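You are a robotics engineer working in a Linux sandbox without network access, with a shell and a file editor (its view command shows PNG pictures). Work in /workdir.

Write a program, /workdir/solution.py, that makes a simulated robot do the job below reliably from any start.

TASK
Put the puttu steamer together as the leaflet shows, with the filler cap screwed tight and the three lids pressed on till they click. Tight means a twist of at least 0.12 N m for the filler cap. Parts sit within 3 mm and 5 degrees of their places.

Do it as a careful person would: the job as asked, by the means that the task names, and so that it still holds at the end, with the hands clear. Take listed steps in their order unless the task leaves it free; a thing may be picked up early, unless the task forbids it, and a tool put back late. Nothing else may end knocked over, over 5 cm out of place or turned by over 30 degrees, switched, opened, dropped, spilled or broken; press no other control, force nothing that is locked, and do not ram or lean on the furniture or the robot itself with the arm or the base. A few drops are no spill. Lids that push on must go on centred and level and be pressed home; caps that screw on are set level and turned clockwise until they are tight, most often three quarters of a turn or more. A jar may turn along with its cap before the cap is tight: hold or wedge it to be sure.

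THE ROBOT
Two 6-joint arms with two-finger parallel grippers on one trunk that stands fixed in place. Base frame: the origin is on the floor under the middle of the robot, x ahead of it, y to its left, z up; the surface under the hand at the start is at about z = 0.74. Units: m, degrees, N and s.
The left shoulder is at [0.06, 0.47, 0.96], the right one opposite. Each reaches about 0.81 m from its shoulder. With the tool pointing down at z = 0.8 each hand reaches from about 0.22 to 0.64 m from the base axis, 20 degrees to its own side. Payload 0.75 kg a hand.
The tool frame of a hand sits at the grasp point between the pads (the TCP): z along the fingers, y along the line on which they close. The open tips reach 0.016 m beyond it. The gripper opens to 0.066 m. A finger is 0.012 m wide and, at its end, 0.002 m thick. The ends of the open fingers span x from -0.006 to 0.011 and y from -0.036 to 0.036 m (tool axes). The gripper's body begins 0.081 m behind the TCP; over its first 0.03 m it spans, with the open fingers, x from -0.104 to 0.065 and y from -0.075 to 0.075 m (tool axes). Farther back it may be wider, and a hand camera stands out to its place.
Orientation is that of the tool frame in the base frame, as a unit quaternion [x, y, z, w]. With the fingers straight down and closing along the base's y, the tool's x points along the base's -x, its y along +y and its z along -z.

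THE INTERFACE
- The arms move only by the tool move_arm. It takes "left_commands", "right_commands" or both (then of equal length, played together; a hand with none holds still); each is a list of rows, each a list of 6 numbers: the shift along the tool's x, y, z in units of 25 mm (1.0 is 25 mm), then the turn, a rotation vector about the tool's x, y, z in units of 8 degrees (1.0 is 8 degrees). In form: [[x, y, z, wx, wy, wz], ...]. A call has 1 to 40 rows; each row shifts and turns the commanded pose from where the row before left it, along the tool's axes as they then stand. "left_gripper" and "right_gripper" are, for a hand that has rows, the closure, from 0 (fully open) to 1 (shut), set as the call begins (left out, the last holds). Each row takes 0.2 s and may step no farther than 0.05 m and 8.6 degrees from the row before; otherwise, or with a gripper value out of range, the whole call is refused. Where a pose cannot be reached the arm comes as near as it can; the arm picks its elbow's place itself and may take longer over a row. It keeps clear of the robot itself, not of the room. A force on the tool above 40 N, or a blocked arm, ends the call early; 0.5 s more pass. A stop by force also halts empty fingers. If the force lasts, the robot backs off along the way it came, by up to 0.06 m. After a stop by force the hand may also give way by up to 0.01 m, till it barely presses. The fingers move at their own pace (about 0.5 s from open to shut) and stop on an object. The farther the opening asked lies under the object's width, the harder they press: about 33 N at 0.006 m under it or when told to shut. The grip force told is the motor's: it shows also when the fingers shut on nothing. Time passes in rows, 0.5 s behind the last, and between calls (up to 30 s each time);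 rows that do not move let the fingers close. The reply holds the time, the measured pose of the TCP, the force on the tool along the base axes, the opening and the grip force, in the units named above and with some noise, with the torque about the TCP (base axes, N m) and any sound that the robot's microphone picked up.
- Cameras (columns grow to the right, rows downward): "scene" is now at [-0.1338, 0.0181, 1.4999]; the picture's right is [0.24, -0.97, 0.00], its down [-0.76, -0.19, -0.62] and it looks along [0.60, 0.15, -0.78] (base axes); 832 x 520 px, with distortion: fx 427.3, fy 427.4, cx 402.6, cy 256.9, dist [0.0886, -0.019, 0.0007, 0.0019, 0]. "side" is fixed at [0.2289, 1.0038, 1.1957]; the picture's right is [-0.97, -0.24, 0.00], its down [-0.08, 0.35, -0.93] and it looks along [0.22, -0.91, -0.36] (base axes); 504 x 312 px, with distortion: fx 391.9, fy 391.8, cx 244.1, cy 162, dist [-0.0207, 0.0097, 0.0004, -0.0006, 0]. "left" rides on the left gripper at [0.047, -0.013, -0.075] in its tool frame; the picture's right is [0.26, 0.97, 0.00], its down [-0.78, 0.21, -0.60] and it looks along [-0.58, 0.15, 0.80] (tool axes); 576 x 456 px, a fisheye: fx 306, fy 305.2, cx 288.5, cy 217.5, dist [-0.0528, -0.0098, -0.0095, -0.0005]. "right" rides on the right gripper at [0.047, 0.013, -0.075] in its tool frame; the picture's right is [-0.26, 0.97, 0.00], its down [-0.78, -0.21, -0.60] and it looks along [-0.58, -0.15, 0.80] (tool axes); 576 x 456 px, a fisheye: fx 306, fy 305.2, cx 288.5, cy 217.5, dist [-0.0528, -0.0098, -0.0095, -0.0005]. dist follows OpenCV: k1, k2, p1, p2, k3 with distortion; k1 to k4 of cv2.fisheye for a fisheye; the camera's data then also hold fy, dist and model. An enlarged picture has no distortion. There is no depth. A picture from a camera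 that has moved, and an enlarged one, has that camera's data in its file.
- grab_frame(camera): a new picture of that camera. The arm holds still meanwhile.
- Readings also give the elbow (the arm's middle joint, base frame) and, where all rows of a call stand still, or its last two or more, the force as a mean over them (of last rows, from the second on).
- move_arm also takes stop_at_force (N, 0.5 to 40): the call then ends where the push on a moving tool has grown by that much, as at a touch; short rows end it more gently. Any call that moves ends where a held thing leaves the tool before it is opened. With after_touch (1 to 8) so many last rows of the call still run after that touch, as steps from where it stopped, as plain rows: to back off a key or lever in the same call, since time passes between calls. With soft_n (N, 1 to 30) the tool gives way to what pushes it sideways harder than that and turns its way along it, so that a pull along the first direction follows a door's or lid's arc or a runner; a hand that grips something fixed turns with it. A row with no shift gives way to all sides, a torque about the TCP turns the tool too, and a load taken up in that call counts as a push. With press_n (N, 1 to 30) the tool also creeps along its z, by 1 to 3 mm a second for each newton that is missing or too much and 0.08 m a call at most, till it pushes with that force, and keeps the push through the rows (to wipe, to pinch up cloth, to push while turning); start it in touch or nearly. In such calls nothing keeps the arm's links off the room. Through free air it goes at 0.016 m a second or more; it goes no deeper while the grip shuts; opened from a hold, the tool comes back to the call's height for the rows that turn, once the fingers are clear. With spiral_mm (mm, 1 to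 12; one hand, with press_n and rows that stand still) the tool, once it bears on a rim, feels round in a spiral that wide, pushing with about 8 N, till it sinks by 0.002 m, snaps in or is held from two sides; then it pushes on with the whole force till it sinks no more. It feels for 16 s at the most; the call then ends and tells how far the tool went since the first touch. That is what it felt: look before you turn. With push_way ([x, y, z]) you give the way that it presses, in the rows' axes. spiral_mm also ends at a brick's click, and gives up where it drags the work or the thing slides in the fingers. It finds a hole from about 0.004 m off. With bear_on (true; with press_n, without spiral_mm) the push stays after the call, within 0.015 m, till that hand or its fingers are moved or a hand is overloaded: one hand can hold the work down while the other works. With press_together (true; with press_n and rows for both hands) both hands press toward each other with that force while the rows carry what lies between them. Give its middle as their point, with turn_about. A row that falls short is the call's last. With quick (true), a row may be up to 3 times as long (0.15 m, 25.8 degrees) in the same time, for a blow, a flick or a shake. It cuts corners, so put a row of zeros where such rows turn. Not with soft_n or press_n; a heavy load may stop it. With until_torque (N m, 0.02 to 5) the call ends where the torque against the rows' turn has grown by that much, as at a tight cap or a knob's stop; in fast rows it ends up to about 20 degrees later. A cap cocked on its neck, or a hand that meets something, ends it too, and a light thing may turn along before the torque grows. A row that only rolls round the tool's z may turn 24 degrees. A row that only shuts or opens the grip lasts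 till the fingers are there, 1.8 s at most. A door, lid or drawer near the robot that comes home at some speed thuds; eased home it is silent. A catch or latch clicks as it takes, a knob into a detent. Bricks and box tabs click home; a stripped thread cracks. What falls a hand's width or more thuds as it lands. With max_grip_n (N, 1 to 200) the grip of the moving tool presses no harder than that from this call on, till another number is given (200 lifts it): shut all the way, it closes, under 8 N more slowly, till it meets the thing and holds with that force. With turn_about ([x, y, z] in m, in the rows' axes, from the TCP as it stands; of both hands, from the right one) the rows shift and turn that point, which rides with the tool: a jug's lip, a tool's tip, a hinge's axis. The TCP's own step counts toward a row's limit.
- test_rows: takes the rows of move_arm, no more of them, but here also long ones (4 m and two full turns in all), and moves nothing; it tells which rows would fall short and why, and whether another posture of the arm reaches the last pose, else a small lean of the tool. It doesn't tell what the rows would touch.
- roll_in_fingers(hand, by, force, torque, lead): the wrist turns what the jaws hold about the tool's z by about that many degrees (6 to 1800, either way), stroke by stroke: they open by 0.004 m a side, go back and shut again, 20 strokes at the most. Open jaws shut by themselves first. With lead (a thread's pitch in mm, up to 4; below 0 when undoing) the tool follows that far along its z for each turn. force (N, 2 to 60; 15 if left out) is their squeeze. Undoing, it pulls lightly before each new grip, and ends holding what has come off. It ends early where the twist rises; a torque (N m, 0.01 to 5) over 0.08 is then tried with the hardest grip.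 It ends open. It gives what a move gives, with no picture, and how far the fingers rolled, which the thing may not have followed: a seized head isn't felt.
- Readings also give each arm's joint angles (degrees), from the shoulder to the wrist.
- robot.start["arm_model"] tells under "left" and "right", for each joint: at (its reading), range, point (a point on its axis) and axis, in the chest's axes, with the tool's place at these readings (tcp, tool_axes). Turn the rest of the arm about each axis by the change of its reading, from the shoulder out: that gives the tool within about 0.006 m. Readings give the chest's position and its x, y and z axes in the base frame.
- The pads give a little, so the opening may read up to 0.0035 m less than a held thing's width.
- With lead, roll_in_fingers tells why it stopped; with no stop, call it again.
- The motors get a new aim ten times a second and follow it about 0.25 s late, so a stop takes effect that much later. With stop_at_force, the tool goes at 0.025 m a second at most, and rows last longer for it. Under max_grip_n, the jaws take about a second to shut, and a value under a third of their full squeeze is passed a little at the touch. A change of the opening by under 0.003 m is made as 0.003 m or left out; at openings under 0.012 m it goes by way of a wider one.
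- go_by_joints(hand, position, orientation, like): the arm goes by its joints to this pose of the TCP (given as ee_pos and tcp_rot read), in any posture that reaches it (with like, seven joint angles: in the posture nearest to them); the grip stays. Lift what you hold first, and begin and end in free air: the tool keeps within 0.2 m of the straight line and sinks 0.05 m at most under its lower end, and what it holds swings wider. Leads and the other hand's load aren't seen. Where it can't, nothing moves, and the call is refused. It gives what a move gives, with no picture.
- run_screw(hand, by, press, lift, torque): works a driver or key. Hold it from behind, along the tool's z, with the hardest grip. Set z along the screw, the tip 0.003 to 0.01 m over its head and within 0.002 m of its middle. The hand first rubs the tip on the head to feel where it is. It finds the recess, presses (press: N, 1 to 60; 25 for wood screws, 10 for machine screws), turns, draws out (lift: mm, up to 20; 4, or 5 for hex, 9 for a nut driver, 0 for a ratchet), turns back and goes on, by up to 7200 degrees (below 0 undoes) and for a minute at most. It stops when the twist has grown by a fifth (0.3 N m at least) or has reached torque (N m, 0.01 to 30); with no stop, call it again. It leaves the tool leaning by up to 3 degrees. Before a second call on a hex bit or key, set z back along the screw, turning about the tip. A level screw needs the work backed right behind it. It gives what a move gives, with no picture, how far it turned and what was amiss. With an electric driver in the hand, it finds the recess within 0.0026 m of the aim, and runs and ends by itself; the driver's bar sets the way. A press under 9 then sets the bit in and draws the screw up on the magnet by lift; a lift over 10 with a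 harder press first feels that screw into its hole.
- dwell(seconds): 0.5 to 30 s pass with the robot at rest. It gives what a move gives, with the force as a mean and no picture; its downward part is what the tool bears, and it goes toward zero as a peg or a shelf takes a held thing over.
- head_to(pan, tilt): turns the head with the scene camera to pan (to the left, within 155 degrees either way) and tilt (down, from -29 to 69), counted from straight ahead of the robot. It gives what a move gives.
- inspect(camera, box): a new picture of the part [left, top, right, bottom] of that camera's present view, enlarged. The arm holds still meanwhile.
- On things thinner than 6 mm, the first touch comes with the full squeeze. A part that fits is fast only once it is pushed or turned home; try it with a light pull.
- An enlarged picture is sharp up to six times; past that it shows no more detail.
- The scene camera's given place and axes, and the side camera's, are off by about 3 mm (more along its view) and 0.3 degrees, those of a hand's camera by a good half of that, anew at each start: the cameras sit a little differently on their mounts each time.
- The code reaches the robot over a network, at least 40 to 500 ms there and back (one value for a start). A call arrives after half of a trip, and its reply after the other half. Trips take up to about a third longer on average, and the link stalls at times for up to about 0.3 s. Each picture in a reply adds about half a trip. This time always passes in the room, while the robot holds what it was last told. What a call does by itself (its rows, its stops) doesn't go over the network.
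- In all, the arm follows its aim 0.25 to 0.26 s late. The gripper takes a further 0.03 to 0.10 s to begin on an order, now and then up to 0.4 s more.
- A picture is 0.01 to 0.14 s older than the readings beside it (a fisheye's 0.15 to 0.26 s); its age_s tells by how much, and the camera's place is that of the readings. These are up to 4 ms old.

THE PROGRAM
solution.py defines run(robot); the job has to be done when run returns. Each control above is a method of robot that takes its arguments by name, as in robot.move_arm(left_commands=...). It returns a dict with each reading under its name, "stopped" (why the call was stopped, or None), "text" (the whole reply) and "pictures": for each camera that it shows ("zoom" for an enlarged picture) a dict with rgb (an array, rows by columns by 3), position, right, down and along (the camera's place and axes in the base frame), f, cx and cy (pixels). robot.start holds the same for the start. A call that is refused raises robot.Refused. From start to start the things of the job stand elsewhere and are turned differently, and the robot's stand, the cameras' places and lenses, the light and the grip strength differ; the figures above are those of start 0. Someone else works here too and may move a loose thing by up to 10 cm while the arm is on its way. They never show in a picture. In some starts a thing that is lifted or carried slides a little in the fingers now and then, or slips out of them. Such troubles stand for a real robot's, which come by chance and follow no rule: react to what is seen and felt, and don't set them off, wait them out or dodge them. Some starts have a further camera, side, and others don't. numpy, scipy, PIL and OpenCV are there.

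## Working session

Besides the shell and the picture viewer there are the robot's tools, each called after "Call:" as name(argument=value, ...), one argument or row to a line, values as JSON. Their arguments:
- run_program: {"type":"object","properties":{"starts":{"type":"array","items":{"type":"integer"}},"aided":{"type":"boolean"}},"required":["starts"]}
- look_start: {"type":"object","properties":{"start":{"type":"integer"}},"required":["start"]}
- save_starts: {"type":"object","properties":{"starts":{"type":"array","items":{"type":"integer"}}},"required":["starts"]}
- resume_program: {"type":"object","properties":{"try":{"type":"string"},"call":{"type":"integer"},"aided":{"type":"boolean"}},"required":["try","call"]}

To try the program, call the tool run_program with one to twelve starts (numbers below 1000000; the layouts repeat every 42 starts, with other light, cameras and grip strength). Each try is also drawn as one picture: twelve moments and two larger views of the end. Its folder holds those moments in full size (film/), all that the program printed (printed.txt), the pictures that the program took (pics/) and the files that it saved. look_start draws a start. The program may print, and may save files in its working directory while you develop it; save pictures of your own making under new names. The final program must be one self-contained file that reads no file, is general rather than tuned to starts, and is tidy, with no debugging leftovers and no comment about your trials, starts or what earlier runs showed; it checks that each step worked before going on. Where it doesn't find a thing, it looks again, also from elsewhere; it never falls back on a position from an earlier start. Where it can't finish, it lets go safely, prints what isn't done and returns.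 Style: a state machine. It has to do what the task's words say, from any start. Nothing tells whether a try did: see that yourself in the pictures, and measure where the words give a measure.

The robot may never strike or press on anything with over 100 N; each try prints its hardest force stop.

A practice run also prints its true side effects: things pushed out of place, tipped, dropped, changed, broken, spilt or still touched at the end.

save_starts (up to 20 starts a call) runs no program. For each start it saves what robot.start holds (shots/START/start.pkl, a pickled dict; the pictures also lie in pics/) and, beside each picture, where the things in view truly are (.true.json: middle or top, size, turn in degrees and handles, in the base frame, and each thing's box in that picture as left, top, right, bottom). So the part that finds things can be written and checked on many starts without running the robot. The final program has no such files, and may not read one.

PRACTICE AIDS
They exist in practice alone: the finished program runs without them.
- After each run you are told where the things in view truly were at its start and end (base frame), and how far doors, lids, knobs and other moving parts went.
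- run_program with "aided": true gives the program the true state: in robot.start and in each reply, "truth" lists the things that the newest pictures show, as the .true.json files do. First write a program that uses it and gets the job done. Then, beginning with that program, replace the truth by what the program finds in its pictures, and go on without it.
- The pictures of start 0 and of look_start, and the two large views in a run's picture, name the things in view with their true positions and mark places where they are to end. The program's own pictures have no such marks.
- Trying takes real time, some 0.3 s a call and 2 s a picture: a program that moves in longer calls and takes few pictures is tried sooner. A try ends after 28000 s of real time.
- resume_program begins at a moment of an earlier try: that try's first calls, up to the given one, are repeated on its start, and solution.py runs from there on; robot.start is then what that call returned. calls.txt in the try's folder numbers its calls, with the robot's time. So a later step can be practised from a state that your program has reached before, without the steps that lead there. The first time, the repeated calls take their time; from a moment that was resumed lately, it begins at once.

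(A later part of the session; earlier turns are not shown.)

```bash
cd /workdir; cat src/50_scene.py
```

```text
# ---------------------------------------------------------------- finding the parts and keeping track of them

WORK_AREA = (0.18, 0.74), (-0.45, 0.69)
BOARD_HEIGHT = 0.75
STANDING = spread((2.5, 2.5, 0.4), (0.15, 0.15, 1.0))
LYING = spread(2.5, (2, 2.5, 0))


class Scene:
    """The arms, the cameras and the parts that have been found."""

    def __init__(self, robot):
        self.robot, self.belief = robot, Belief()
        self.left, self.right = self.arms = [Arm(robot, self.belief, name) for name in ("left", "right")]
        self.head, self.board = Frame(self.belief), Frame(self.belief)
        self.board.put(None, pose(UP * BOARD_HEIGHT), spread((0, 0, 5), 0))
        self.parts, self.doubted = [], set()
        self.missing = [Part(self.belief, kind) for kind, count in COUNT.items() for _ in range(count)]
        self.overview, self.last_seen = None, np.r_[np.mean(WORK_AREA, 1), BOARD_HEIGHT]

    def all(self, kind):
        return [part for part in self.parts if part.kind == kind]

    # -- pictures

    def aim_head(self):
        way = np.r_[np.mean(WORK_AREA, 1), BOARD_HEIGHT] - self.robot.start["pictures"]["scene"]["position"]
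        self.robot.head_to(pan=float(np.degrees(np.arctan2(way[1], way[0]))),
                           tilt=float(np.degrees(np.arctan2(-way[2], norm(way[:2])))))
        self.robot.dwell(seconds=0.5)
        pic = self.robot.grab_frame(camera="scene")["pictures"]["scene"]
        self.head.put(None, camera_pose(pic), spread(3, 0.3))
        self.overview = View(pic, self.head)

    def zoom(self, points):
        """An enlarged picture from the head that takes in these points, without what the arms hide."""
        uv, size = self.overview.project(points), self.overview.size
        half = np.minimum(max((np.ptp(uv, axis=0) / size).max(), 1 / 6), 1) * size / 2
        middle = np.clip((uv.min(0) + uv.max(0)) / 2, half, size - half)
        box = np.r_[middle - half, middle + half].round().astype(int).tolist()
        view = View(self.robot.inspect(camera="scene", box=box)["pictures"]["zoom"], self.head)
        for arm in self.arms:
            places = arm.chain(arm.q + arm.play(arm.q))[0]
            for piece in finger_pieces(arm.gap) + [box_points(box) for box in BODY]:
                view.cover(apply(arm.T, piece.reshape(-1, 3)), 3)
            for link in (places[1:3], places[2:4]):
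                view.cover(padded(link, 0.045), 3)
        return view

    def zoom_on(self, parts, margin=0.015):
        return self.zoom(padded(np.vstack([part.skin for part in parts]), margin))

    def hand_view(self, arm):
        view = View(self.robot.grab_frame(camera=arm.name)["pictures"][arm.name], arm.camera)
        for piece in finger_pieces(arm.gap):
            view.cover(apply(arm.T, piece.reshape(-1, 3)), 4)
        return view

    # -- the search

    def search_from(self, arm, target):
        """Search for the missing parts around a point, with a hand's camera."""
        view = self.hand_view(arm)
        self.explain([view], [], 0)
        self.find([(view, np.add.outer(target[:2], (-0.1, 0.1)))])

    def stand(self, part, pos, cov=STANDING, yaw=0.0):
        part.put(self.board, pose(np.r_[pos[:2], self.board.pos[2]], spin(2, yaw)), cov)

    def spots(self, view, part, area, blur=2):
        """The places in an area where the view has most edges like those of the part, if it were shifted there."""
        cell, grid, eye = 0.05, np.linspace(-0.025, 0.025, 21), view.camera.pos
        twists = np.zeros((6, grid.size ** 2))
        twists[:2] = np.reshape(np.meshgrid(grid, grid), (2, -1))
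        found, was = [], part.T
        for x, y in itertools.product(*(np.arange(low + cell / 2, high + cell / 2, cell) for low, high in area)):
            part.put(part.parent, pose((x, y, was[2, 3]), was[:3, :3]), part.slack)
            points, ways, weights = part.outline(eye, (14 if part.kind in ("pot", "plate") else 6) * MM / norm(part.pos - eye))
            keep = ~part.hides(points, eye)
            if part.kind == "plate":
                keep &= abs(norm((points - part.pos)[:, :2]) - 0.05) > 0.03
            trace = Trace(view, part, points[keep], ways[keep], weights[keep])
            scores = trace.scores(twists, blur) / trace.weights.sum()
            found.append((scores.max(), np.array([x, y]) + twists[:2, scores.argmax()]))
        part.put(part.parent, was, part.slack)
        return sorted(found, key=lambda spot: -spot[0])

    def fit_standing(self, view, part, place):
        """Fit a part that stands near this place; the pose and the share of its edges that were found."""
        results = []
        for yaw in np.radians(np.arange(0, 120, 15) if part.kind == "plate" else [0]):
            self.stand(part, place, spread((2.5, 2.5, 3), (0.15, 0.15, 6 * (part.kind == "plate"))), yaw)
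            fit = Fit([view], [part], self.near(part)).search(3, 300).refine((2.0, 1.3, 1.0))
            results.append((self.evidence(fit), part.T))
            fit.undo()
        return max(results, key=lambda result: result[0])

    @staticmethod
    def evidence(fit):
        """The share of a single part's edges that were found, less if most of it is out of sight."""
        (view,), (part,), (match, count) = fit.views, fit.parts, fit.match()
        eye = view.camera.pos
        points = part.outline(eye, 4 / view.f[0])[0]
        return match * min(1.0, 0.5 + 0.7 * count / (~part.hides(points, eye)).sum()) * (count > 25)

    def near(self, part):
        return [other for other in self.parts if other is not part and norm(other.middle - part.middle) < 0.3]

    def overlaps(self, part):
        core = (part.skin + part.middle) / 2
        return any(other.distance(part.skin).min() < -0.004 or norm(other.middle - core).min() < 0.6 * RADIUS[other.kind] * MM
                   for other in self.near(part))

    def confirm(self, part, T, view, least):
        """Count a part that may stand at T as found if it does; without a view, a close look is taken."""
        part.put(self.board, T, spread((3, 3, 5), (0.3, 0.3, 2 * (part.kind == "plate"))))
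        if self.overlaps(part):
            return False
        view = view or self.zoom_on([part])
        fit = Fit([view], [part], self.near(part)).search().refine()
        found, evidence = part.T, self.evidence(fit)
        sunk = part.kind == "tube" and part.pos[2] < self.board.pos[2] - 0.006
        fit.undo()
        note("confirm", part.kind, found[:3, 3], (evidence, fit.match()[1]))
        if evidence < least:
            return False
        if not sunk:
            ray = found[:3, 3] - view.camera.pos
            level = found[:3, 3] + ray * (self.board.pos[2] - found[2, 3]) / ray[2]
            self.stand(part, level, yaw=np.arctan2(found[1, 0], found[0, 0]))
        else:
            part.put(self.board, found, spread(4, 0.3))
        Fit([view], [part], self.near(part)).search().refine().accept()
        self.missing.remove(part)
        self.parts.append(part)
        return True

    def tiles(self):
        """Pictures from the head that cover the work area, each with its piece of that."""
        cuts = [np.linspace(low, high, 1 + int(np.ceil((high - low) / most))) for (low, high), most in zip(WORK_AREA, (0.3, 0.4))]
        areas = [(across, along) for across in zip(cuts[0], cuts[0][1:]) for along in zip(cuts[1], cuts[1][1:])]
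        return [(self.zoom(padded(np.array(list(itertools.product(*area, (0.75, 0.87)))), 0.06)), area) for area in areas]

    def find(self, tiles, least=0.8):
        """Search the pictures for the missing parts, standing upright."""
        for kind in COUNT:
            wanted = [part for part in self.missing if part.kind == kind]
            if not wanted:
                continue
            self.stand(wanted[0], (0, 0))
            spots = sorted((spot + (view,) for view, area in tiles for spot in self.spots(view, wanted[0], area)),
                           key=lambda spot: -spot[0])
            places, fits = [], []
            for score, place, view in spots:
                self.stand(wanted[0], place)
                if score > 0.45 and len(places) < len(wanted) + 4 and all(norm(place - other) > 0.012 for other in places) \
                        and not self.overlaps(wanted[0]):
                    places.append(place)
                    fits.append(self.fit_standing(view, wanted[0], place) + (view,))
                    if sum(fit[0] > 0.9 for fit in fits) == len(wanted):
                        break
            for match, T, view in sorted(fits, key=lambda fit: -fit[0]):
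                plain = view.fisheye or match > 0.92 and kind not in ("pot", "plate", "tube")
                if wanted and match > least and self.confirm(wanted[0], T, view if plain else None, least - 0.1):
                    wanted.pop(0)

    def find_fallen(self, part, tiles, least=0.8):
        """Search the pictures for a missing part that lies on its side, perhaps with one end on something."""
        spots, tried, fits = [], [], []
        for (view, _), other in itertools.product(tiles, self.parts):
            view.cover(other.skin, 2)
        for yaw in np.radians(np.arange(0, 180, 6)):
            lying = pose(UP * (self.board.pos[2] + RADIUS[part.kind] * MM), spin(2, yaw) @ spin(1, np.pi / 2))
            part.put(self.board, lying, LYING)
            spots += [(score, shifted(lying, np.r_[place, 0]), view) for view, area in tiles for score, place in self.spots(view, part, area, 4)]
        for score, T, view in sorted(spots, key=lambda spot: -spot[0])[:500]:
            part.put(self.board, T, LYING)
            if len(tried) < 10 and all(norm(part.middle - other) > 0.02 for other in tried) and not self.overlaps(part) \
                    and min(norm(part.middle - arm.shoulder) for arm in self.arms) < 0.75:
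                tried.append(part.middle)
                for way_round in (T, T @ pose(UP * HEIGHT[part.kind] * MM, spin(0, np.pi))):
                    part.put(self.board, way_round, 16 * LYING)
                    fit = Fit([view], [part], self.near(part)).search(10, 6000).refine()
                    fits.append((self.evidence(fit), part.T))
                    note("fallen", score, part.middle / MM, part.axis, self.evidence(fit), fit.match()[1])
                    fit.undo()
        for _, T in sorted(fits, key=lambda fit: -fit[0])[:3]:
            part.put(self.board, T, 4 * LYING)
            fit = Fit([self.zoom_on([part], 0.03)], [part], self.near(part)).search(10, 6000).refine()
            note("fallen!", part.middle / MM, part.axis, self.evidence(fit), fit.match()[1])
            if self.evidence(fit) > least:
                fit.accept()
                self.missing.remove(part)
                return self.parts.append(part)
            fit.undo()

    # -- keeping track

    def pile(self, part):
        """The part and those that it bears."""
        return [other for other in self.parts if part in other.stack]

    def lose(self, part):
        for rider in self.pile(part):
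            self.parts.remove(rider)
            self.missing.append(rider)
        self.last_seen = part.pos

    def look(self, focus, arm=None, head=True, least=0.55, else_at=()):
        """Correct the belief from fresh pictures; tells whether the parts in focus were about where they should be,
        or the first of them at one of the other poses given."""
        views = ([self.hand_view(arm)] if arm else []) + ([self.zoom_on(focus)] if head and focus else [])
        if len(else_at):
            self.pick_pose(views, focus[0], focus[1:], [focus[0].T] + list(else_at))
        return self.explain(views, focus, least)

    def pick_pose(self, views, part, bearers, poses):
        """Put a part at the pose near which it fits the views best; the first is the likeliest."""
        poses, pile, merits = inverse(part.parent.T) @ poses, self.pile(part), []
        if bearers:
            self.explain(views, bearers, 0.55, pile)
        for local in poses:
            part.put(part.parent, part.parent.T @ local, part.slack)
            fit = Fit(views, pile, self.near(part)).search(5, 600).refine((2.0, 1.3, 1.0))
            match, count = fit.match()
            merits.append(match - 1 / np.sqrt(count + 1) + 0.08 * (not merits))
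            fit.undo()
            note("pose", part.kind, match, count)
            if merits[-1] > 0.84:
                break
        part.put(part.parent, part.parent.T @ poses[np.argmax(merits)], part.slack)

    def explain(self, views, focus, least, unsure=()):
        """Fit all but the unsure parts to the views, allowing those in focus more and more freedom till they match."""
        for part in self.parts:
            part.loosen(spread(0.04, 0.01))
        cov, fits = self.belief.cov.copy(), []
        for freedom in (0, 1, 3):
            for part in {bearer for part in focus for bearer in part.stack}:
                part.loosen(freedom ** 2 * part.slack)
            fit = Fit(views, [part for part in self.parts if part not in unsure], unsure).search(8, 2000 * (1 + freedom)).refine()
            each = [fit.match(part, view) for part in focus + [None] for view in views]
            seen = all(match > 0.55 or count < 40 for match, count in map(fit.match, focus)) \
                and all(match > least and count > 15 for match, count in map(fit.match, focus[:1])) and fit.match()[0] > 0.55
            note("look", fit, focus, seen, freedom)
            fit.undo()
            self.belief.cov[:] = cov
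            if seen:
                fits.append((fit.merit() - 5 * freedom, fit))
                if all(match > 0.75 - 10 / max(count, 1) for match, count in each) \
                        and all(fit.match(part)[0] > 0.88 for part in focus if isinstance(part.parent, Arm)):
                    break
        if fits:
            fit = max(fits, key=lambda pair: pair[0])[1]
            fit.accept()
            self.doubted |= {part for part in self.parts if fit.match(part)[0] < 0.3 and fit.match(part)[1] > 60}
        return bool(fits)

    def retrace(self, plate):
        """Find the plate on the pot again, after it has turned or both have been moved."""
        pot, area = plate.parent, np.add.outer(plate.pos[:2], (-0.125, 0.125))
        place = self.spots(self.zoom(padded(plate.skin, 0.11)), plate, area)[0][1]
        self.stand(pot, pot.pos[:2] + place - plate.pos[:2], yaw=pot.yaw)
        return self.look([plate], else_at=plate.T @ pose(rot=spin(2, np.radians(sorted(range(-180, 180, 10), key=abs)[1:]))))

    def review(self):
        """With the arms aside: give up the parts that are gone from their places, and search for all that are missing."""
        for plate in self.all("plate"):
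            if isinstance(plate.parent, Part) and (self.look([plate], least=0.7) or self.retrace(plate)):
                self.doubted -= set(plate.stack)
        tiles = self.tiles()
        fit = Fit([view for view, _ in tiles], self.parts).refine()
        fit.undo()
        for part in list(self.parts):
            match, count = fit.match(part)
            loose = part.parent is self.board and len(self.pile(part)) == 1
            exposed = loose or part.kind == "tube"
            if part in self.parts and (exposed and match < 0.7 and count > 30 or part in self.doubted) \
                    and not isinstance(part.stack[-1].parent, Arm) and not self.look([part], least=0.7 if loose else 0.55):
                note("lost", part.kind, part.pos, match, count)
                self.lose(part)
        self.doubted = set()
        self.find(tiles)
        for part in [part for part in self.missing if part.kind in ("tube", "sleeve")]:
            self.find_fallen(part, tiles)
```

```bash
cd /workdir; cat src/60_plan.py; cat dev/build.py; cat dev/b.sh
```

```text
# ---------------------------------------------------------------- planning grips and ways

# How each part is held: that point along the finger lies at that height on the part, with the tips no lower than
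# floor (mm); the opening before and the force; the leans of the tool to choose from, best first (degrees; below 0
# the camera is on the upper side, from where it sees down through the part).
Grip = namedtuple("Grip", "pad height floor width opening force leans")
GRIPS = {
    "plate": Grip(4, 27, 13, 18, 34, 40, (0, 10, -10, 20, -20)),
    "cap": Grip(8, 9.5, 2, 25.8, 42, 30, (0, -15, 15, 30, -30)),
    "ring": Grip(14, 6.9, 1.2, 5.7, 18, 200, (0, -10, 10, -20, 20, 30)),
    "tube": Grip(0, 135, 100, 50, 66, 25, (-30, -38, -22, -46, 20, 30, 40, 50)),
    "sleeve": Grip(2, 37, 15, 59.6, 66, 15, (-30, -22, -38, -46, 20, 30, 40, 50)),
    "sieve": Grip(5, 118, 100, 10.8, 32, 25, (-30, -38, -46, -54, 30, 40, 50, 60)),
    "lid": Grip(8, 21, 11.5, 15.8, 34, 40, (-20, -30, 10, 20, 30, -40, 40, 50)),
}
# What fits closely is hooked on: held askew with its low side beyond the rim, drawn against that and then swung down.
# For each stage: its height over the rim, its shift toward the high side (mm) and its tilt (degrees).
HOOKS = {
    "ring": [(14, -4.5, 22), (3, -4.5, 22), (2, 1.0, 22), (-4.8, 1.0, 2)],
    "sleeve": [(16, -5, 22), (4.5, -5, 22), (4.5, 4, 22), (-8, 4, 3), (-14, 0, 0)],
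    "lid": [(16, -5, 22), (4.5, -5, 22), (4.5, 3, 22), (-4, 3, 0), (-4, 0, 0)],
}
HOVER = 0.03
RING_WALL = 25.1
Seat = namedtuple("Seat", "holder offset stroke spare within yaws")
Way = namedtuple("Way", "cost hold yaw q short")
ANY_YAW = np.radians(np.arange(0, 360, 10))


def hold_for(kind, lean):
    """The part's pose in the tool's frame when it is held with that lean."""
    grip, lean = GRIPS[kind], np.radians(lean)
    height = max(grip.height, grip.floor + (16 - grip.pad) * np.cos(lean) + 6 * abs(np.sin(lean)))
    aside = {"cap": (0, 0), "ring": (2, -RING_WALL)}.get(kind, (2, 0))  # the cap on the wrist's axis, the soft ring by its wall
    return pose(np.r_[aside, grip.pad] * MM) @ inverse(pose(UP * height * MM, spin(1, np.pi - lean)))


def presented(part):
    """The pose in which the fingers take a part, and the turns about its axis to choose from."""
    if part.kind != "ring" or part.axis[2] > 0.98 or not isinstance(part.parent, Part):
        return part.T, ANY_YAW
    high = unit(-part.axis * (1, 1, 0))  # a ring that hangs on a nozzle is taken by its high side, and the pinch levels it
    tilt = 0.14 * (high @ unit(part.parent.pos - part.pos) > 0.2)  # away from the cap
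    rot = turn(tilt * np.cross(high, UP)) @ np.column_stack([np.cross(high, UP), high, UP])
    pinched = part.middle + RING_WALL * MM * swing(UP, part.axis) @ high
    pinched[2] = max(pinched[2] - 0.002, part.parent.at(NOZZLE_TOP - 0.6 + 10 * tilt)[2])
    return pose(pinched - rot @ (0, RING_WALL, HEIGHT["ring"] / 2) * MM, rot), np.radians([0, 8, -8, 16, -16])


def holds_for(part):
    """The holds to choose from, best first. A fallen part is taken from its side, wherever it can be reached."""
    if part.axis[2] < 0.7:
        return [hold_for(part.kind, side * lean) @ pose(UP * lower * HEIGHT[part.kind] * MM)
                for lean in (50, 66, 82) for lower in (0.16, 0, 0.4) for side in (-1, 1)]
    return [hold_for(part.kind, lean) for lean in GRIPS[part.kind].leans]


def parted(kind, less=0):
    """The opening at which the fingers let go of a part."""
    return min(OPEN, (GRIPS[kind].width + (24 if kind == "ring" else 10) - less) * MM)


def bare(hold):
    """How much of a held part stands out below the fingertips (mm)."""
    return apply(inverse(hold), FINGERTIPS)[2] / MM


def strain(q):
    """A cost for postures near a limit or a singularity; infinite for those that won't do."""
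    degrees = np.degrees(q)
    cost = (np.maximum(40 - degrees[..., 2], 0) / 15) ** 2 + (np.maximum(30 - degrees[..., 4], 0) / 12) ** 2 \
        + (degrees[..., 3] / 40) ** 2 + abs(degrees[..., 5]) / 2000 + (np.maximum(abs(degrees[..., 5]) - 160, 0) / 12) ** 2
    return np.where(within_range(q, 5) & (degrees[..., 2] > 15) & (degrees[..., 4] > 10), cost, np.inf)


class Planner:
    def __init__(self, scene):
        self.scene, self.failed = scene, []

    def distance(self, points, parts, most=0.03):
        """For each set of points, how near it comes to the parts."""
        least = np.full(len(points), most)
        low, high = points.min((0, 1)), points.max((0, 1))
        for part in parts:
            middle, reach = part.middle, part.extent + most
            if norm(middle - np.clip(middle, low, high)) < reach:
                close = ((points - middle) ** 2).sum(-1) < reach ** 2
                if close.any():
                    np.minimum.at(least, np.nonzero(close)[0], part.distance(points[close]))
        return least

    def clearance(self, arm, q, gap, held=None, hold=None, met=()):
        """At each posture, how near the arm and what it holds come to other things, and the hand to what is to be met."""
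        tools = arm.tool(q)
        places = arm.chain(q + arm.play(q))[0]
        forearm = places[:, 3, None] + np.linspace(0, 1, 12)[:, None] * (places[:, 2] - places[:, 3])[:, None]
        hand = apply(tools, np.vstack([finger_points(gap), BODY_POINTS]))
        load = [apply(tools @ hold, SKIN[held.kind])] if held else []
        parts = [part for part in self.scene.parts if part is not held]
        others, touched = [part for part in parts if part not in met], [part for part in parts if part in met]
        ground = min([self.scene.board.pos[2]] + [part.skin[:, 2].min() for part in touched])
        wide = [self.distance(points, others) for points in [hand] + load] + [self.distance(forearm, parts, 0.08) - 0.045]
        if not met:
            wide += [points[..., 2].min(1) - ground for points in [hand] + load]
        return np.min(wide, 0), np.minimum(self.distance(hand, touched), hand[..., 2].min(1) - ground + 0.002)

    def ways(self, arm, target, hold, yaws, heights, check, tries=7):
        """The best few ways to have a part, held so, at the target and at the heights above it."""
        tools = target @ pose(rot=spin(2, yaws)) @ inverse(hold)
        q = arm.solve(shifted(tools[:, None], heights[:, None] * UP))
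        costs = strain(q).max(1) + np.where(abs(np.diff(q, axis=1)).max((1, 2)) < 1, 0, np.inf)
        for failed in self.failed:
            costs += 1.5 * (abs(q[:, -1] - failed).max(1) < 0.25)
        found, order = [], np.argsort(costs)
        for k in np.r_[order[::3], order[1::3], order[2::3]] if hold[2, 2] < -0.99 else order:
            if np.isfinite(costs[k]) and sum(way.cost < costs[k] + 1 for way in found) < tries:
                cost, short = check(q[k])
                if np.isfinite(cost):
                    found.append(Way(costs[k] + cost, hold, yaws[k], q[k], short))
        return sorted(found, key=lambda way: way.cost)

    def ways_to_take(self, arm, part, hold):
        hung = part.kind == "ring" and isinstance(part.parent, Part)
        met = part.stack + self.scene.all("cap") * hung

        def check(q):
            wide, close = self.clearance(arm, q, GRIPS[part.kind].opening * MM, met=met)
            return (crowding(wide.min()) if wide.min() > 0.004 and close.min() > -0.001 * hung else np.inf), 0.0

        target, yaws = presented(part)
        return self.ways(arm, target, hold, yaws, np.array([0, 0.3, 0.6, 1]) * hover(target @ inverse(hold), part.top), check)

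    def met_at(self, seat):
        """What bears a seat, and what is already on its axis."""
        bearers, at = getattr(seat.holder, "stack", [seat.holder]), seat_pose(seat)[:3, 3]
        return bearers + [part for part in self.scene.parts if norm((part.pos - at)[:2]) < 0.01]

    def hooking(self, arm, part, hold, seat, tool, margin):
        """The cost and the tool's poses of the best way to hook a part on, from where the tool holds it level on the rim."""
        level, best = tool @ hold, (np.inf, None)
        inward = unit((arm.shoulder - level[:3, 3]) * (1, 1, 0))
        for high in [unit(tool[:3, 1] * (1, 1, 0))] if part.kind == "ring" else [inward, -inward]:
            tools = np.array([pose(level[:3, 3] + (max(up, -0.2 - bare(hold)) * UP + aside * high) * MM,
                                   turn(np.radians(tilt) * np.cross(high, UP)) @ level[:3, :3])
                              for up, aside, tilt in HOOKS[part.kind]]) @ inverse(hold)
            q = arm.solve(tools)
            if within_range(q, 1 + 4 * margin).all() and abs(q - arm.solve(tool)).max() < 0.9:
                wide = self.clearance(arm, q, GRIPS[part.kind].width * MM, part, hold, self.met_at(seat))[0].min()
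                cost = min(strain(q).max(), 50) + crowding(wide)
                if wide > 0.001 + 0.003 * margin and cost < best[0]:
                    best = cost, tools
        return best

    def ways_to_seat(self, arm, part, hold, seat):
        heights = np.r_[np.arange(0, seat.stroke, 0.006 if seat.spare else 0.012), seat.stroke + np.array([0, 0.6]) * HOVER]
        if part.kind == "ring" and seat.spare:
            heights = heights[-2:]
        met, hooked = self.met_at(seat), part.kind in HOOKS and seat.holder is not self.scene.board

        def check(q):
            wide, close = self.clearance(arm, q, parted(part.kind, 4), part, hold, met)
            stop = np.nonzero((wide < 0.004) | (close < {"sieve": 0.0025, "ring": -0.002}.get(part.kind, 0.0005)))[0].max(initial=-1) + 1
            if stop == len(heights) or heights[stop] > seat.spare:
                return np.inf, 0.0
            tool = arm.tool(q[0])
            if not within_range(arm.solve(shifted(tool, UP * hover(tool, apply(tool @ hold, UP * HEIGHT[part.kind] * MM)[2]))), 3):
                return np.inf, 0.0
            hooking = self.hooking(arm, part, hold, seat, arm.tool(q[-2]), 1)[0] if hooked else 0
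            return crowding(wide[stop:]).mean() + (heights[stop] - heights[0]) / 0.012 + 0.3 * hooking, heights[stop]

        return self.ways(arm, seat_pose(seat), hold, seat.yaws, heights, check)

    def transfer(self, arm, part, seat):
        """The best pair of ways to take the part and to seat it, with their cost; None if there is none."""
        best = None
        for rank, hold in enumerate(holds_for(part)):
            if best and best[0] < 0.5 * rank + 1:
                break
            takes = self.ways_to_take(arm, part, hold)
            seats = takes and self.ways_to_seat(arm, part, hold, seat._replace(yaws=ANY_YAW))
            for take, put in itertools.product(takes, seats):
                askew = abs(wrapped(put.yaw - take.yaw - seat.yaws)).min()
                cost = 0.5 * rank + take.cost + put.cost + ((take.q[0, 5] - put.q[0, 5]) / 2) ** 2 + (askew / 0.15) ** 2
                if not best or cost < best[0]:
                    best = cost, take, put
        return best

    def viewpoints(self, arm, target, distances):
        """Postures from which a hand's camera looks down at a point."""
        def check(q):
            room = self.clearance(arm, q, OPEN)[0].min()
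            return (crowding(room) if room > 0.015 else np.inf), 0.0

        for distance, lean in itertools.product(distances, np.radians([0, -20, 20, 40])):
            ways = self.ways(arm, pose(target), pose((-0.02, 0, distance), spin(1, np.pi - lean)), ANY_YAW, np.array([0, 0.01]), check)
            if ways:
                return [way.q[0] for way in ways]
        return []

    def route(self, arm, goal):
        """Postures that lead from the present one to the goal, well clear of everything, and the room at any posture."""
        hold = arm.load and inverse(arm.T) @ arm.load.T

        def room(q):
            return self.clearance(arm, q, arm.gap, arm.load, hold)[0]

        ends = np.array([arm.q, goal])
        rooms, tips = room(ends), arm.tool(ends)[:, :3, 3]

        def toll(q):
            tools, left = arm.tool(q), room(q)
            allowed = np.minimum((rooms - 0.002 + 0.06 * norm(tools[:, None, :3, 3] - tips)).min(1), 0.018)
            upright = not arm.load or (tools @ hold)[:, 2, 2] > min(0.8, arm.load.axis[2] - 0.15)
            return np.where(upright & (left >= allowed), 1 + crowding(left - 0.01), np.inf)

        def detours(q, rises, sides):
            shifts = [spin(2, q[0]) @ (-back, aside, up) for up in rises for back in (0, 0.05, 0.11, 0.19) for aside in sides]
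            found = arm.solve(shifted(arm.tool(q), np.array(shifts)))
            return found[np.isfinite(strain(found)) & (abs(found - q).max(1) < 1.8)]

        for sides in ((0,), (0, 0.04, -0.04, 0.1, -0.1)):
            nodes = np.vstack([ends] + [detours(q, (0.005, 0.025, 0.05, 0.09, 0.15, 0.23), sides) for q in ends]
                              + [detours(ends.mean(0), (0.08, 0.16, 0.24), sides)])
            way = cheapest_way(nodes[np.isfinite(toll(nodes)) | (np.arange(len(nodes)) < 2)], toll)
            if way is not None:
                return way, room
        raise Trouble(f"no free way for the {arm.name} arm")


def cheapest_way(nodes, toll):
    """The cheapest way from the first posture to the second by way of the others; toll is a length's cost at a posture."""
    lengths = norm((nodes[:, None] - nodes) * (0.55, 0.55, 0.4, 0.15, 0.25, 0.1)) + 1e-6
    extra = 0.01 * (np.minimum(toll(nodes), 10) - 1)
    costs, checked = 1.1 * lengths + 0.06 + extra + extra[:, None], set()
    for _ in range(600):
        before = dijkstra(costs, indices=1, return_predecessors=True)[1]
        if before[0] < 0:
            break
        route = [0]
        while route[-1] != 1:
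            route.append(before[route[-1]])
        unchecked = set(zip(route, route[1:])) - checked
        if not unchecked:
            return nodes[route[1:]]
        for i, j in unchecked:
            shares = (1 - np.cos(np.linspace(0, np.pi, 5 + int(lengths[i, j] / 0.012)))) / 2
            tolls = toll(nodes[i] + shares[:, None] * (nodes[j] - nodes[i]))
            costs[i, j] = costs[j, i] = 0.06 + lengths[i, j] * np.diff(shares) @ (tolls[1:] + tolls[:-1]) / 2
            checked |= {(i, j), (j, i)}
    return None


def hover(tool, top):
    """How far a tool has to rise from its grip for the fingertips to be well above that height."""
    return max(1.2 * HOVER, top + 0.04 - tool[2, 3])


def crowding(room):
    return (np.maximum(0.02 - room, 0) / 0.008) ** 2


def seat_pose(seat):
    return seat.holder.T @ pose(np.asarray(seat.offset) * MM)


import sys,glob
src=''.join(open(f).read() for f in sorted(glob.glob('/workdir/src/*.py'))).rstrip()+'\n'
for f in sys.argv[1:]: src+='\n\n'+open(f).read()
open('/workdir/solution.py','w').write(src)
compile(src,'s','exec'); print(len(src.splitlines()),'lines')
#!/bin/bash
# usage: b.sh 'RESUME=...' ['SKIP=...'] [extra files]
cd /workdir; printf 'RESUME=None; SKIP=()\n%s\n' "$1" > tmp/opt.py; shift; python3 dev/build.py dev/tail.py "$@" tmp/opt.py
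```

```bash
cd /workdir; cat src/10_math.py src/20_parts.py
```

```text
import itertools
from collections import Counter, namedtuple

import cv2
import numpy as np
from scipy.ndimage import minimum_filter1d
from scipy.sparse.csgraph import dijkstra
from scipy.spatial.transform import Rotation

MM = 0.001
UP = np.array([0.0, 0.0, 1.0])


class Trouble(Exception):
    """A step didn't work out; remedy is the state to go on with, if one is known."""

    def __init__(self, what, remedy=None):
        super().__init__(what)
        self.remedy = remedy


# ---------------------------------------------------------------- rigid motions (4 x 4 matrices)

def norm(v):
    return np.linalg.norm(v, axis=-1)


def unit(v):
    return v / np.maximum(norm(v), 1e-12)[..., None]


def heading(angle):
    return np.stack([np.cos(angle), np.sin(angle), 0 * angle], -1)


def turn(rotvec):
    return cv2.Rodrigues(np.asarray(rotvec, float))[0]


def rotvec(rot):
    return Rotation.from_matrix(rot).as_rotvec()


def spin(axis, angle):
    """Rotations about the x, y or z axis (0, 1 or 2)."""
    i, j = (axis + 1) % 3, (axis + 2) % 3
    out = np.zeros(np.shape(angle) + (3, 3))
    out[..., axis, axis] = 1
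    out[..., i, i] = out[..., j, j] = np.cos(angle)
    out[..., j, i] = np.sin(angle)
    out[..., i, j] = -np.sin(angle)
    return out


def pose(pos=(0, 0, 0), rot=np.eye(3)):
    out = np.zeros(np.broadcast_shapes(np.shape(pos)[:-1], np.shape(rot)[:-2]) + (4, 4))
    out[..., :3, :3], out[..., :3, 3], out[..., 3, 3] = rot, pos, 1
    return out


def inverse(T):
    return pose(-T[:3, :3].T @ T[:3, 3], T[:3, :3].T)


def apply(T, points):
    if T.ndim > 2:
        return points @ np.swapaxes(T[:, :3, :3], 1, 2) + T[:, None, :3, 3]
    return np.asarray(points) @ T[:3, :3].T + T[:3, 3]


def shifted(T, by):
    return pose(T[..., :3, 3] + by, T[..., :3, :3])


def padded(points, margin):
    return (points[:, None] + margin * np.vstack([np.eye(3), -np.eye(3)])).reshape(-1, 3)


def twist_between(A, B):
    """The shift and the turn, in the outer axes, that take A onto B."""
    return np.r_[B[:3, 3] - A[:3, 3], rotvec(B[:3, :3] @ A[:3, :3].T)]


def carried(twists, lever):
    """Twists (in columns), told about a point that lies by lever from where they were told."""
    return np.vstack([twists[:3] + np.cross(twists[3:], lever, axis=0), twists[3:]])


def swing(a, b):
    """The shortest rotation that takes the direction a to b."""
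    axis = np.cross(a, b)
    return turn(unit(axis) * np.arctan2(norm(axis), a @ b))


def angle_between(a, b):
    return np.degrees(np.arctan2(norm(np.cross(a, b)), a @ b))


def wrapped(angle):
    return (angle + np.pi) % (2 * np.pi) - np.pi


def spread(shift, tilt):
    """Covariance of a twist from deviations in mm and degrees (each one number, or three)."""
    return np.diag(np.r_[np.ones(3) * shift * MM, np.radians(np.ones(3) * tilt)] ** 2 + 1e-16)


# ---------------------------------------------------------------- where things are, and how unsure that is

class Belief:
    """Corrections to the places of all things, with one covariance over all of them."""

    def __init__(self):
        self.x, self.cov = np.zeros(0), np.zeros((0, 0))

    def slot(self, size):
        self.x, self.cov = np.pad(self.x, (0, size)), np.pad(self.cov, (0, size))
        return slice(len(self.x) - size, len(self.x))


class Frame:
    """A thing that rides on its parent (None: on the floor), at a place that pictures may correct."""

    def __init__(self, belief):
        self.belief, self.slot = belief, belief.slot(6)
        self.parent = self.local = self.slack = None

    def put(self, parent, T, cov):
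        """It is now at T, give or take cov (in its own axes) against the parent."""
        self.parent, self.local, self.slack = parent, inverse(parent.T) @ T if parent else T, cov
        self.belief.x[self.slot] = self.belief.cov[self.slot] = self.belief.cov[:, self.slot] = 0
        self.loosen(cov)

    def loosen(self, cov):
        self.belief.cov[self.slot, self.slot] += cov

    @property
    def T(self):
        error = self.belief.x[self.slot]
        local = self.local @ pose(error[:3], turn(error[3:]))
        return self.parent.T @ local if self.parent else local

    @property
    def pos(self):
        return self.T[:3, 3]

    @property
    def axis(self):
        return self.T[:3, 2]

    @property
    def yaw(self):
        return np.arctan2(self.T[1, 0], self.T[0, 0])

    def slope(self):
        """How it moves with each number of the belief (6 rows)."""
        if self.parent:
            out = carried(self.parent.slope(), self.pos - self.parent.pos)
            rot = self.parent.T[:3, :3] @ self.local[:3, :3]
        else:
            out, rot = np.zeros((6, len(self.belief.x))), self.local[:3, :3]
        out[:, self.slot] += np.kron(np.eye(2), rot)
        return out

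    def slope_against(self, other):
        return self.slope() - carried(other.slope(), self.pos - other.pos)


# ---------------------------------------------------------------- the parts (mm, from the middle of each foot)

NOZZLES, NOZZLE_TOP = 52 * heading(np.radians([0.0, 120.0, 240.0])), 30.4


def rim(r, z, at=(0, 0, 0), weight=1.0):
    """A circular edge."""
    return ("rim", r, z, z, np.array(at, float), weight)


def brow(r, z, weight=1.0):
    """The far side of a circular edge."""
    return ("brow", r, z, z, np.zeros(3), weight)


def wall(r, low, high, at=(0, 0, 0), weight=1.0):
    """The two sides of a cylinder, as seen from the eye."""
    return ("wall", r, low, high, np.array(at, float), weight)


def solid(inner, outer, low, high, at=(0, 0, 0)):
    """A hollow cylinder that hides what is behind it and that the hands must not hit."""
    return (at[0], at[1], inner, outer, low, high)


EDGES = {
    "pot": [rim(85, 85), rim(72.6, 84.6)],
    "plate": [rim(86.9, 9.9), wall(9, 12, 35), rim(9, 36.5, weight=0.5)]
    + [edge for at in NOZZLES for edge in
       (rim(4.65, 30.5, at, 2.0), rim(19.5, 30.4, at, 0.6), rim(21.5, 28.4, at, 0.6), rim(21.5, 10.3, at, 0.4))],
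    "cap": [rim(12.5, 14), wall(12.9, 1, 13), rim(12.9, 0.5, weight=0.5)],
    "ring": [rim(28, 7), rim(22.3, 6.9), rim(27.9, 0.3, weight=0.6)],
    "tube": [rim(23.4, 150, weight=1.5), wall(25, 48, 148), wall(25, 2, 42, weight=0.5), rim(28.2, 44.7, weight=0.7),
             rim(25, 0, weight=0.4)],
    "sleeve": [rim(26, 49.8, weight=1.5), rim(29.6, 48), wall(29.8, 3, 47), rim(29.8, 2.2, weight=0.6)],
    "sieve": [rim(21, 2.4, weight=1.5), wall(1.3, 10, 105, weight=0.7), wall(5.4, 111, 122), rim(5.3, 110.2),
              brow(5.4, 122.6, 1.5), rim(4.2, 124.3)],
    "lid": [rim(27, 8.6), rim(27.5, 0, weight=0.5), wall(7.9, 18, 24), rim(7.9, 17), rim(7.2, 25.2, weight=0.7)],
}
SOLIDS = {
    "pot": [solid(73, 85, 83, 85), solid(84, 93, 28, 58), solid(72, 84, 10, 72), solid(0, 62, 0, 10)],
    "plate": [solid(0, 87, 7, 10), solid(0, 9, 10, 36.5), solid(0, 5.7, 36, 44.6)]
    + [solid(0, 21.5, 10, 28.5, at) for at in NOZZLES] + [solid(0, 19.5, 28, 30.4, at) for at in NOZZLES],
    "cap": [solid(0, 12.8, 0, 14)],
    "ring": [solid(22.3, 28, 0, 7)],
    "tube": [solid(23.2, 25, 0, 150), solid(23.2, 28.2, 42.5, 45)],
    "sleeve": [solid(26, 29.8, 0, 49)],
    "sieve": [solid(0, 21, 0, 2.5), solid(0, 1.5, 2, 110), solid(0, 5.4, 110, 124)],
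    "lid": [solid(0, 27.4, 0, 8.6), solid(0, 5, 8, 17), solid(0, 7.8, 17, 25)],
}
HEIGHT = {kind: max(body[5] for body in bodies) for kind, bodies in SOLIDS.items()}
RADIUS = {kind: max(body[3] for body in bodies) for kind, bodies in SOLIDS.items()}
SKIN = {kind: np.vstack([(x, y, z) + outer * heading(np.linspace(0, 2 * np.pi, 4 + int(outer / 2), endpoint=False))
                         for x, y, _, outer, low, high in bodies
                         for z in np.linspace(low, high, 2 + int((high - low) / 15))]) * MM
        for kind, bodies in SOLIDS.items()}
COUNT = {"pot": 1, "plate": 1, "cap": 1, "ring": 3, "tube": 3, "sleeve": 3, "sieve": 3, "lid": 3}


class Part(Frame):
    """One part of the steamer."""

    def __init__(self, belief, kind):
        super().__init__(belief)
        self.kind = kind

    def at(self, height):
        """The point on its axis at that height in mm."""
        return apply(self.T, UP * height * MM)

    @property
    def stack(self):
        """Itself and the parts that bear it."""
        return [self] + (self.parent.stack if isinstance(self.parent, Part) else [])

    @property
    def middle(self):
        return self.at(HEIGHT[self.kind] / 2)

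    @property
    def extent(self):
        return np.hypot(RADIUS[self.kind], HEIGHT[self.kind] / 2) * MM

    @property
    def skin(self):
        return apply(self.T, SKIN[self.kind])

    @property
    def top(self):
        return self.skin[:, 2].max()

    def outline(self, eye, angle):
        """Points on its edges, about that angle apart for the eye, with their directions and weights."""
        T = self.T
        eye = apply(inverse(T), eye) / MM
        points, ways, weights = [], [], []
        for shape, r, low, high, at, weight in EDGES[self.kind]:
            step = angle * norm(eye - at - (low + high) / 2 * UP)
            if shape != "wall":
                out = heading(np.linspace(0, 2 * np.pi, int(np.clip(2 * np.pi * r / step, 12, 120)), endpoint=False))
                out = out[out @ eye < r] if shape == "brow" else out
                z, way = np.full(len(out), low), np.cross(UP, out)
            else:
                dx, dy = (eye - at)[:2]
                if np.hypot(dx, dy) < 1.3 * r:
                    continue
                n = int(np.clip((high - low) / step, 3, 30))
                out = heading(np.arctan2(dy, dx) + np.arccos(r / np.hypot(dx, dy)) * np.repeat([1, -1], n))
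                z, way = np.tile(np.linspace(low, high, n), 2), np.tile(UP, (2 * n, 1))
            points.append(at + r * out + z[:, None] * UP)
            ways.append(way)
            weights.append(np.full(len(z), weight))
        return apply(T, np.vstack(points) * MM), np.vstack(ways) @ T[:3, :3].T, np.hstack(weights)

    def hides(self, points, eye):
        """Which of the points it hides from the eye."""
        back = inverse(self.T)
        p = apply(back, points) / MM
        ray = apply(back, eye) / MM - p + 1e-9
        hidden = np.zeros(len(p), bool)
        for x, y, inner, outer, low, high in SOLIDS[self.kind]:
            ends = np.clip([(low + 0.7 - p[:, 2]) / ray[:, 2], (high - 0.7 - p[:, 2]) / ray[:, 2]], 0, 1)
            first, last = ends.min(0), ends.max(0)
            q, d = p[:, :2] - (x, y), ray[:, :2]
            nearest = np.clip(-(q * d).sum(1) / (d * d).sum(1), first, last)
            near, one, other = (norm(q + t[:, None] * d) for t in (nearest, first, last))
            hidden |= (last > first) & (near < outer - 0.6) & (np.maximum(one, other) > inner + 0.6)
        return hidden

    def distance(self, points):
        """How far each point is from it (m)."""
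        p = apply(inverse(self.T), points) / MM
        gaps = []
        for x, y, inner, outer, low, high in SOLIDS[self.kind]:
            r, z = np.hypot(p[..., 0] - x, p[..., 1] - y), p[..., 2]
            across, along = np.maximum(inner - r, r - outer), np.maximum(low - z, z - high)
            gaps.append(np.hypot(np.maximum(across, 0), np.maximum(along, 0)) + np.minimum(np.maximum(across, along), 0))
        return np.min(gaps, 0) * MM
```

```bash
cd /workdir; cat src/30_vision.py
```

```text
# ---------------------------------------------------------------- pictures, and fitting the parts' edges to them

def camera_pose(pic):
    axes = Rotation.from_matrix(np.column_stack([pic["right"], pic["down"], pic["along"]]))
    return pose(pic["position"], axes.as_matrix())


class View:
    """A picture and the frame of its camera. free marks the pixels that may show parts."""

    def __init__(self, pic, camera):
        self.rgb, self.camera = pic["rgb"], camera
        self.size = np.array(self.rgb.shape[1::-1])
        self.f = np.array([pic["f"], pic.get("fy", pic["f"])])
        self.centre = np.array([pic["cx"], pic["cy"]])
        self.dist, self.fisheye = pic.get("dist"), pic.get("model") == "fisheye"
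        self.free = np.zeros(self.rgb.shape[:2], np.uint8)
        self.free[3:-3, 3:-3] = 1
        if self.fisheye:
            rows, cols = np.indices(self.free.shape)
            self.free[np.hypot(cols - self.centre[0], rows - self.centre[1]) > 0.96 * self.f[0]] = 0
        self.image = np.sqrt(self.rgb.astype(np.float32) + 12) * 24
        self.smooth = cv2.GaussianBlur(self.image, (0, 0), 0.7)
        self.maps = {}

    def project(self, points):
        c = apply(inverse(self.camera.T), points)
        if self.fisheye:
            r = norm(c[..., :2]) + 1e-12
            angle = np.minimum(np.arctan2(r, c[..., 2]), 1.3)
            xy = c[..., :2] * (angle * np.polyval(np.r_[self.dist[::-1], 1], angle ** 2) / r)[..., None]
        else:
            xy = c[..., :2] / np.maximum(c[..., 2:], 1e-3)
            if self.dist is not None:
                k1, k2, p1, p2, k3 = self.dist
                x, y = np.clip(xy[..., 0], -1.8, 1.8), np.clip(xy[..., 1], -1.8, 1.8)
                r2 = x * x + y * y
                gain = 1 + r2 * (k1 + r2 * (k2 + r2 * k3))
                xy = np.stack([x * gain + 2 * p1 * x * y + p2 * (r2 + 2 * x * x),
                               y * gain + 2 * p2 * x * y + p1 * (r2 + 2 * y * y)], -1)
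        return xy * self.f + self.centre

    def shows(self, uv):
        at = np.clip(np.round(uv).astype(int), 0, self.size - 1)
        return self.free[at[..., 1], at[..., 0]] > 0

    def cover(self, points, margin):
        """Rule out the part of the picture that a convex body with these corners takes up."""
        hull = cv2.convexHull(np.clip(self.project(points), -9999, 9999).astype(np.int32))
        cv2.fillConvexPoly(self.free, hull, 0)
        cv2.polylines(self.free, [hull], True, 0, 2 * margin)

    def edge_maps(self, blur):
        """For each of eight directions, how surely (0 to 1) an edge across it lies near each pixel."""
        if blur not in self.maps:
            if 0 not in self.maps:
                soft = cv2.GaussianBlur(self.image, (0, 0), 1.0)
                dx, dy = cv2.Sobel(soft, -1, 1, 0) / 8, cv2.Sobel(soft, -1, 0, 1) / 8
                xx, yy, xy = (dx * dx).sum(2), (dy * dy).sum(2), (dx * dy).sum(2)
                way, strength = 0.5 * np.arctan2(2 * xy, xx - yy), np.hypot(xx - yy, 2 * xy)
                sure = strength / (strength + 20 + 12 * np.median(strength))
                self.maps[0] = [(sure * np.cos(way - k * np.pi / 8) ** 12).astype(np.float32) for k in range(8)]
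            disc = cv2.getStructuringElement(cv2.MORPH_ELLIPSE, (2 * (blur // 2) + 1,) * 2)
            maps = np.array([cv2.GaussianBlur(cv2.dilate(m, disc), (0, 0), 0.5 * blur) for m in self.maps[0]])
            maps[:, self.free == 0] = 0.2
            self.maps[blur] = maps
        return self.maps[blur]

    def edges_across(self, uv, normal, reach):
        """The edges on a line across each point: offsets in pixels, and how sure each is (0 where there is none)."""
        steps = np.arange(-reach - 1.5, reach + 1.6, 0.5)
        line = steps[None, :, None] * normal[:, None]
        along = normal[:, ::-1] * (1, -1)
        colour = sum(cv2.remap(self.smooth, ((uv + k * along)[:, None] + line).astype(np.float32), None,
                               cv2.INTER_LINEAR, borderMode=cv2.BORDER_REPLICATE) for k in (-1.5, 0, 1.5)) / 3
        slope = norm(colour[:, 4:] - colour[:, :-4])
        before, here, after = slope[:, :-2], slope[:, 1:-1], slope[:, 2:]
        peak = (here >= before) & (here > after)
        offset = steps[3:-3] + 0.25 * peak * (before - after) / np.minimum(before - 2 * here + after, -1e-6)
        return offset, peak * here ** 2 / (here ** 2 + 14 * here + 150)


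class Trace:
    """The edge points of a part that a view should show, some pixels apart, and how they move with the part."""

    def __init__(self, view, part, points, ways, weights):
        self.view, self.part, self.weights = view, part, weights
        self.uv = view.project(points)
        slope = np.stack(view.project(points + 1e-5 * np.eye(3)[:, None]) - self.uv, -1) / 1e-5
        self.normal = unit((slope @ ways[..., None])[..., 0])[:, ::-1] * (1, -1)
        self.motion = np.concatenate([slope, np.cross((points - part.pos)[:, None], slope)], -1)

    def moves(self, twists):
        return (self.motion.reshape(-1, 6).astype(np.float32) @ twists.astype(np.float32)).reshape(len(self.uv), 2, -1)

    def scores(self, twists, blur):
        """How much of it lies on edges after each of the twists (in columns)."""
        moves = self.moves(twists)
        cols, rows = (np.clip(moves[:, k] + self.uv[:, k, None] + 0.5, 0, self.view.size[k] - 1).astype(int) for k in (0, 1))
        way = np.round(np.arctan2(self.normal[:, 1], self.normal[:, 0]) * 8 / np.pi).astype(int) % 8
        return self.weights @ self.view.edge_maps(blur)[way[:, None], rows, cols]


def traces(view, parts, others, pixels):
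    """The traces of the parts in a view, without what they and the others hide."""
    eye, found = view.camera.pos, []
    for index, part in enumerate(parts):
        points, ways, weights = part.outline(eye, pixels / view.f[0])
        found.append((points, ways, weights, np.full(len(points), index)))
    columns = [np.concatenate(column) for column in zip(*found)]
    keep = view.shows(view.project(columns[0]))
    for part in list(parts) + list(others):
        keep[keep] = ~part.hides(columns[0][keep], eye)
    chosen = [keep & (columns[3] == index) for index in range(len(parts))]
    return [Trace(view, part, *(column[mine] for column in columns[:3]))
            for part, mine in zip(parts, chosen) if mine.sum() >= 4]


class Fit:
    """Corrects the belief till the edges of the parts lie on those in the views. The others only hide things."""

    def __init__(self, views, parts, others=()):
        self.views, self.parts, self.others = views, parts, others
        self.belief = parts[0].belief
        self.start = self.belief.x.copy()
        self.root = np.linalg.cholesky(self.belief.cov + 1e-14 * np.eye(len(self.start)))
        self.u, self.cov = np.zeros(len(self.start)), np.eye(len(self.start))
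        self.hits = []

    def traces(self, pixels):
        """Each trace with the twist of its part against its camera per standard deviation."""
        return [(trace, trace.part.slope_against(view.camera) @ self.root)
                for view in self.views for trace in traces(view, self.parts, self.others, pixels)]

    def move(self, step):
        self.u = self.u + step
        self.belief.x[:] = self.start + self.root @ self.u

    def search(self, rounds=7, draws=2000):
        """Find the edges roughly, anywhere within the belief's uncertainty."""
        random, lines = np.random.default_rng(0), self.traces(9)
        if not lines:
            return self
        sway = sum(slope.T @ np.einsum("pia,pib->ab", trace.motion, trace.motion) @ slope / len(trace.uv)
                   for trace, slope in lines)
        size, ways = np.linalg.eigh(sway)
        ways = ways[:, size > 1.5][:, -14:]
        cov = 1.5 * np.eye(ways.shape[1])
        for _ in range(rounds if ways.size else 0):
            tries = np.linalg.cholesky(cov) @ random.standard_normal((len(cov), draws))
            tries[:, 0] = 0
            score, widest = -0.5 * ((tries + (self.u @ ways)[:, None]) ** 2).sum(0), 0
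            for trace, slope in lines:
                twists = slope @ ways @ tries
                swept = np.median(trace.moves(twists[:, :50]).std(2))
                score += trace.scores(twists, int(np.clip(swept / 3.5, 1, 5)))
                widest = max(widest, swept)
            best = tries[:, np.argsort(-score)[:30]]
            self.move(ways @ best[:, 0])
            cov = 0.02 * (best - best[:, :1]) @ (best - best[:, :1]).T + 0.1 * cov
            if widest < 1.5:
                break
            lines = self.traces(9)
        return self

    def refine(self, widths=(3.0, 1.8, 1.2, 1.0)):
        """Lay the edges exactly."""
        for width in widths:
            lines = [(trace, slope, (trace.normal[..., None] * trace.motion).sum(1))
                     + trace.view.edges_across(trace.uv, trace.normal, np.ceil(3 * width))
                     for trace, slope in self.traces(4)]
            step = np.zeros(len(self.u))
            for _ in range(4):
                matrix, pull, self.hits = np.eye(len(step)), -self.u, []
                for trace, slope, across, offset, sure in lines:
                    miss = offset - (across @ (slope @ step))[:, None]
                    merit = sure * np.exp(-0.5 * (miss / width) ** 2)
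                    pick = np.arange(len(merit)), merit.argmax(1)
                    weighted = across.T * trace.weights * merit[pick] / (3 * width ** 2)
                    matrix += slope.T @ (weighted @ across) @ slope
                    pull = pull + slope.T @ (weighted @ offset[pick])
                    self.hits.append((trace, (sure * (abs(miss) < 1.2)).max(1) > 0.2))
                step = np.linalg.solve(matrix, pull)
            self.cov = np.linalg.inv(matrix)
            self.move(step)
        return self

    def match(self, part=None, view=None):
        """The share of the edges in sight that were found, and how many points are in sight."""
        mine = [(trace.weights, hit) for trace, hit in self.hits if part in (None, trace.part) and view in (None, trace.view)]
        if not mine:
            return 0.0, 0
        weights, hit = (np.concatenate(column) for column in zip(*mine))
        return weights @ hit / weights.sum(), len(hit)

    def merit(self):
        return sum(trace.weights @ (hit - 0.5) for trace, hit in self.hits)

    def accept(self):
        self.move(0)
        cov = self.root @ self.cov @ self.root.T
        self.belief.cov[:] = (cov + cov.T) / 2

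    def undo(self):
        self.belief.x[:] = self.start
```

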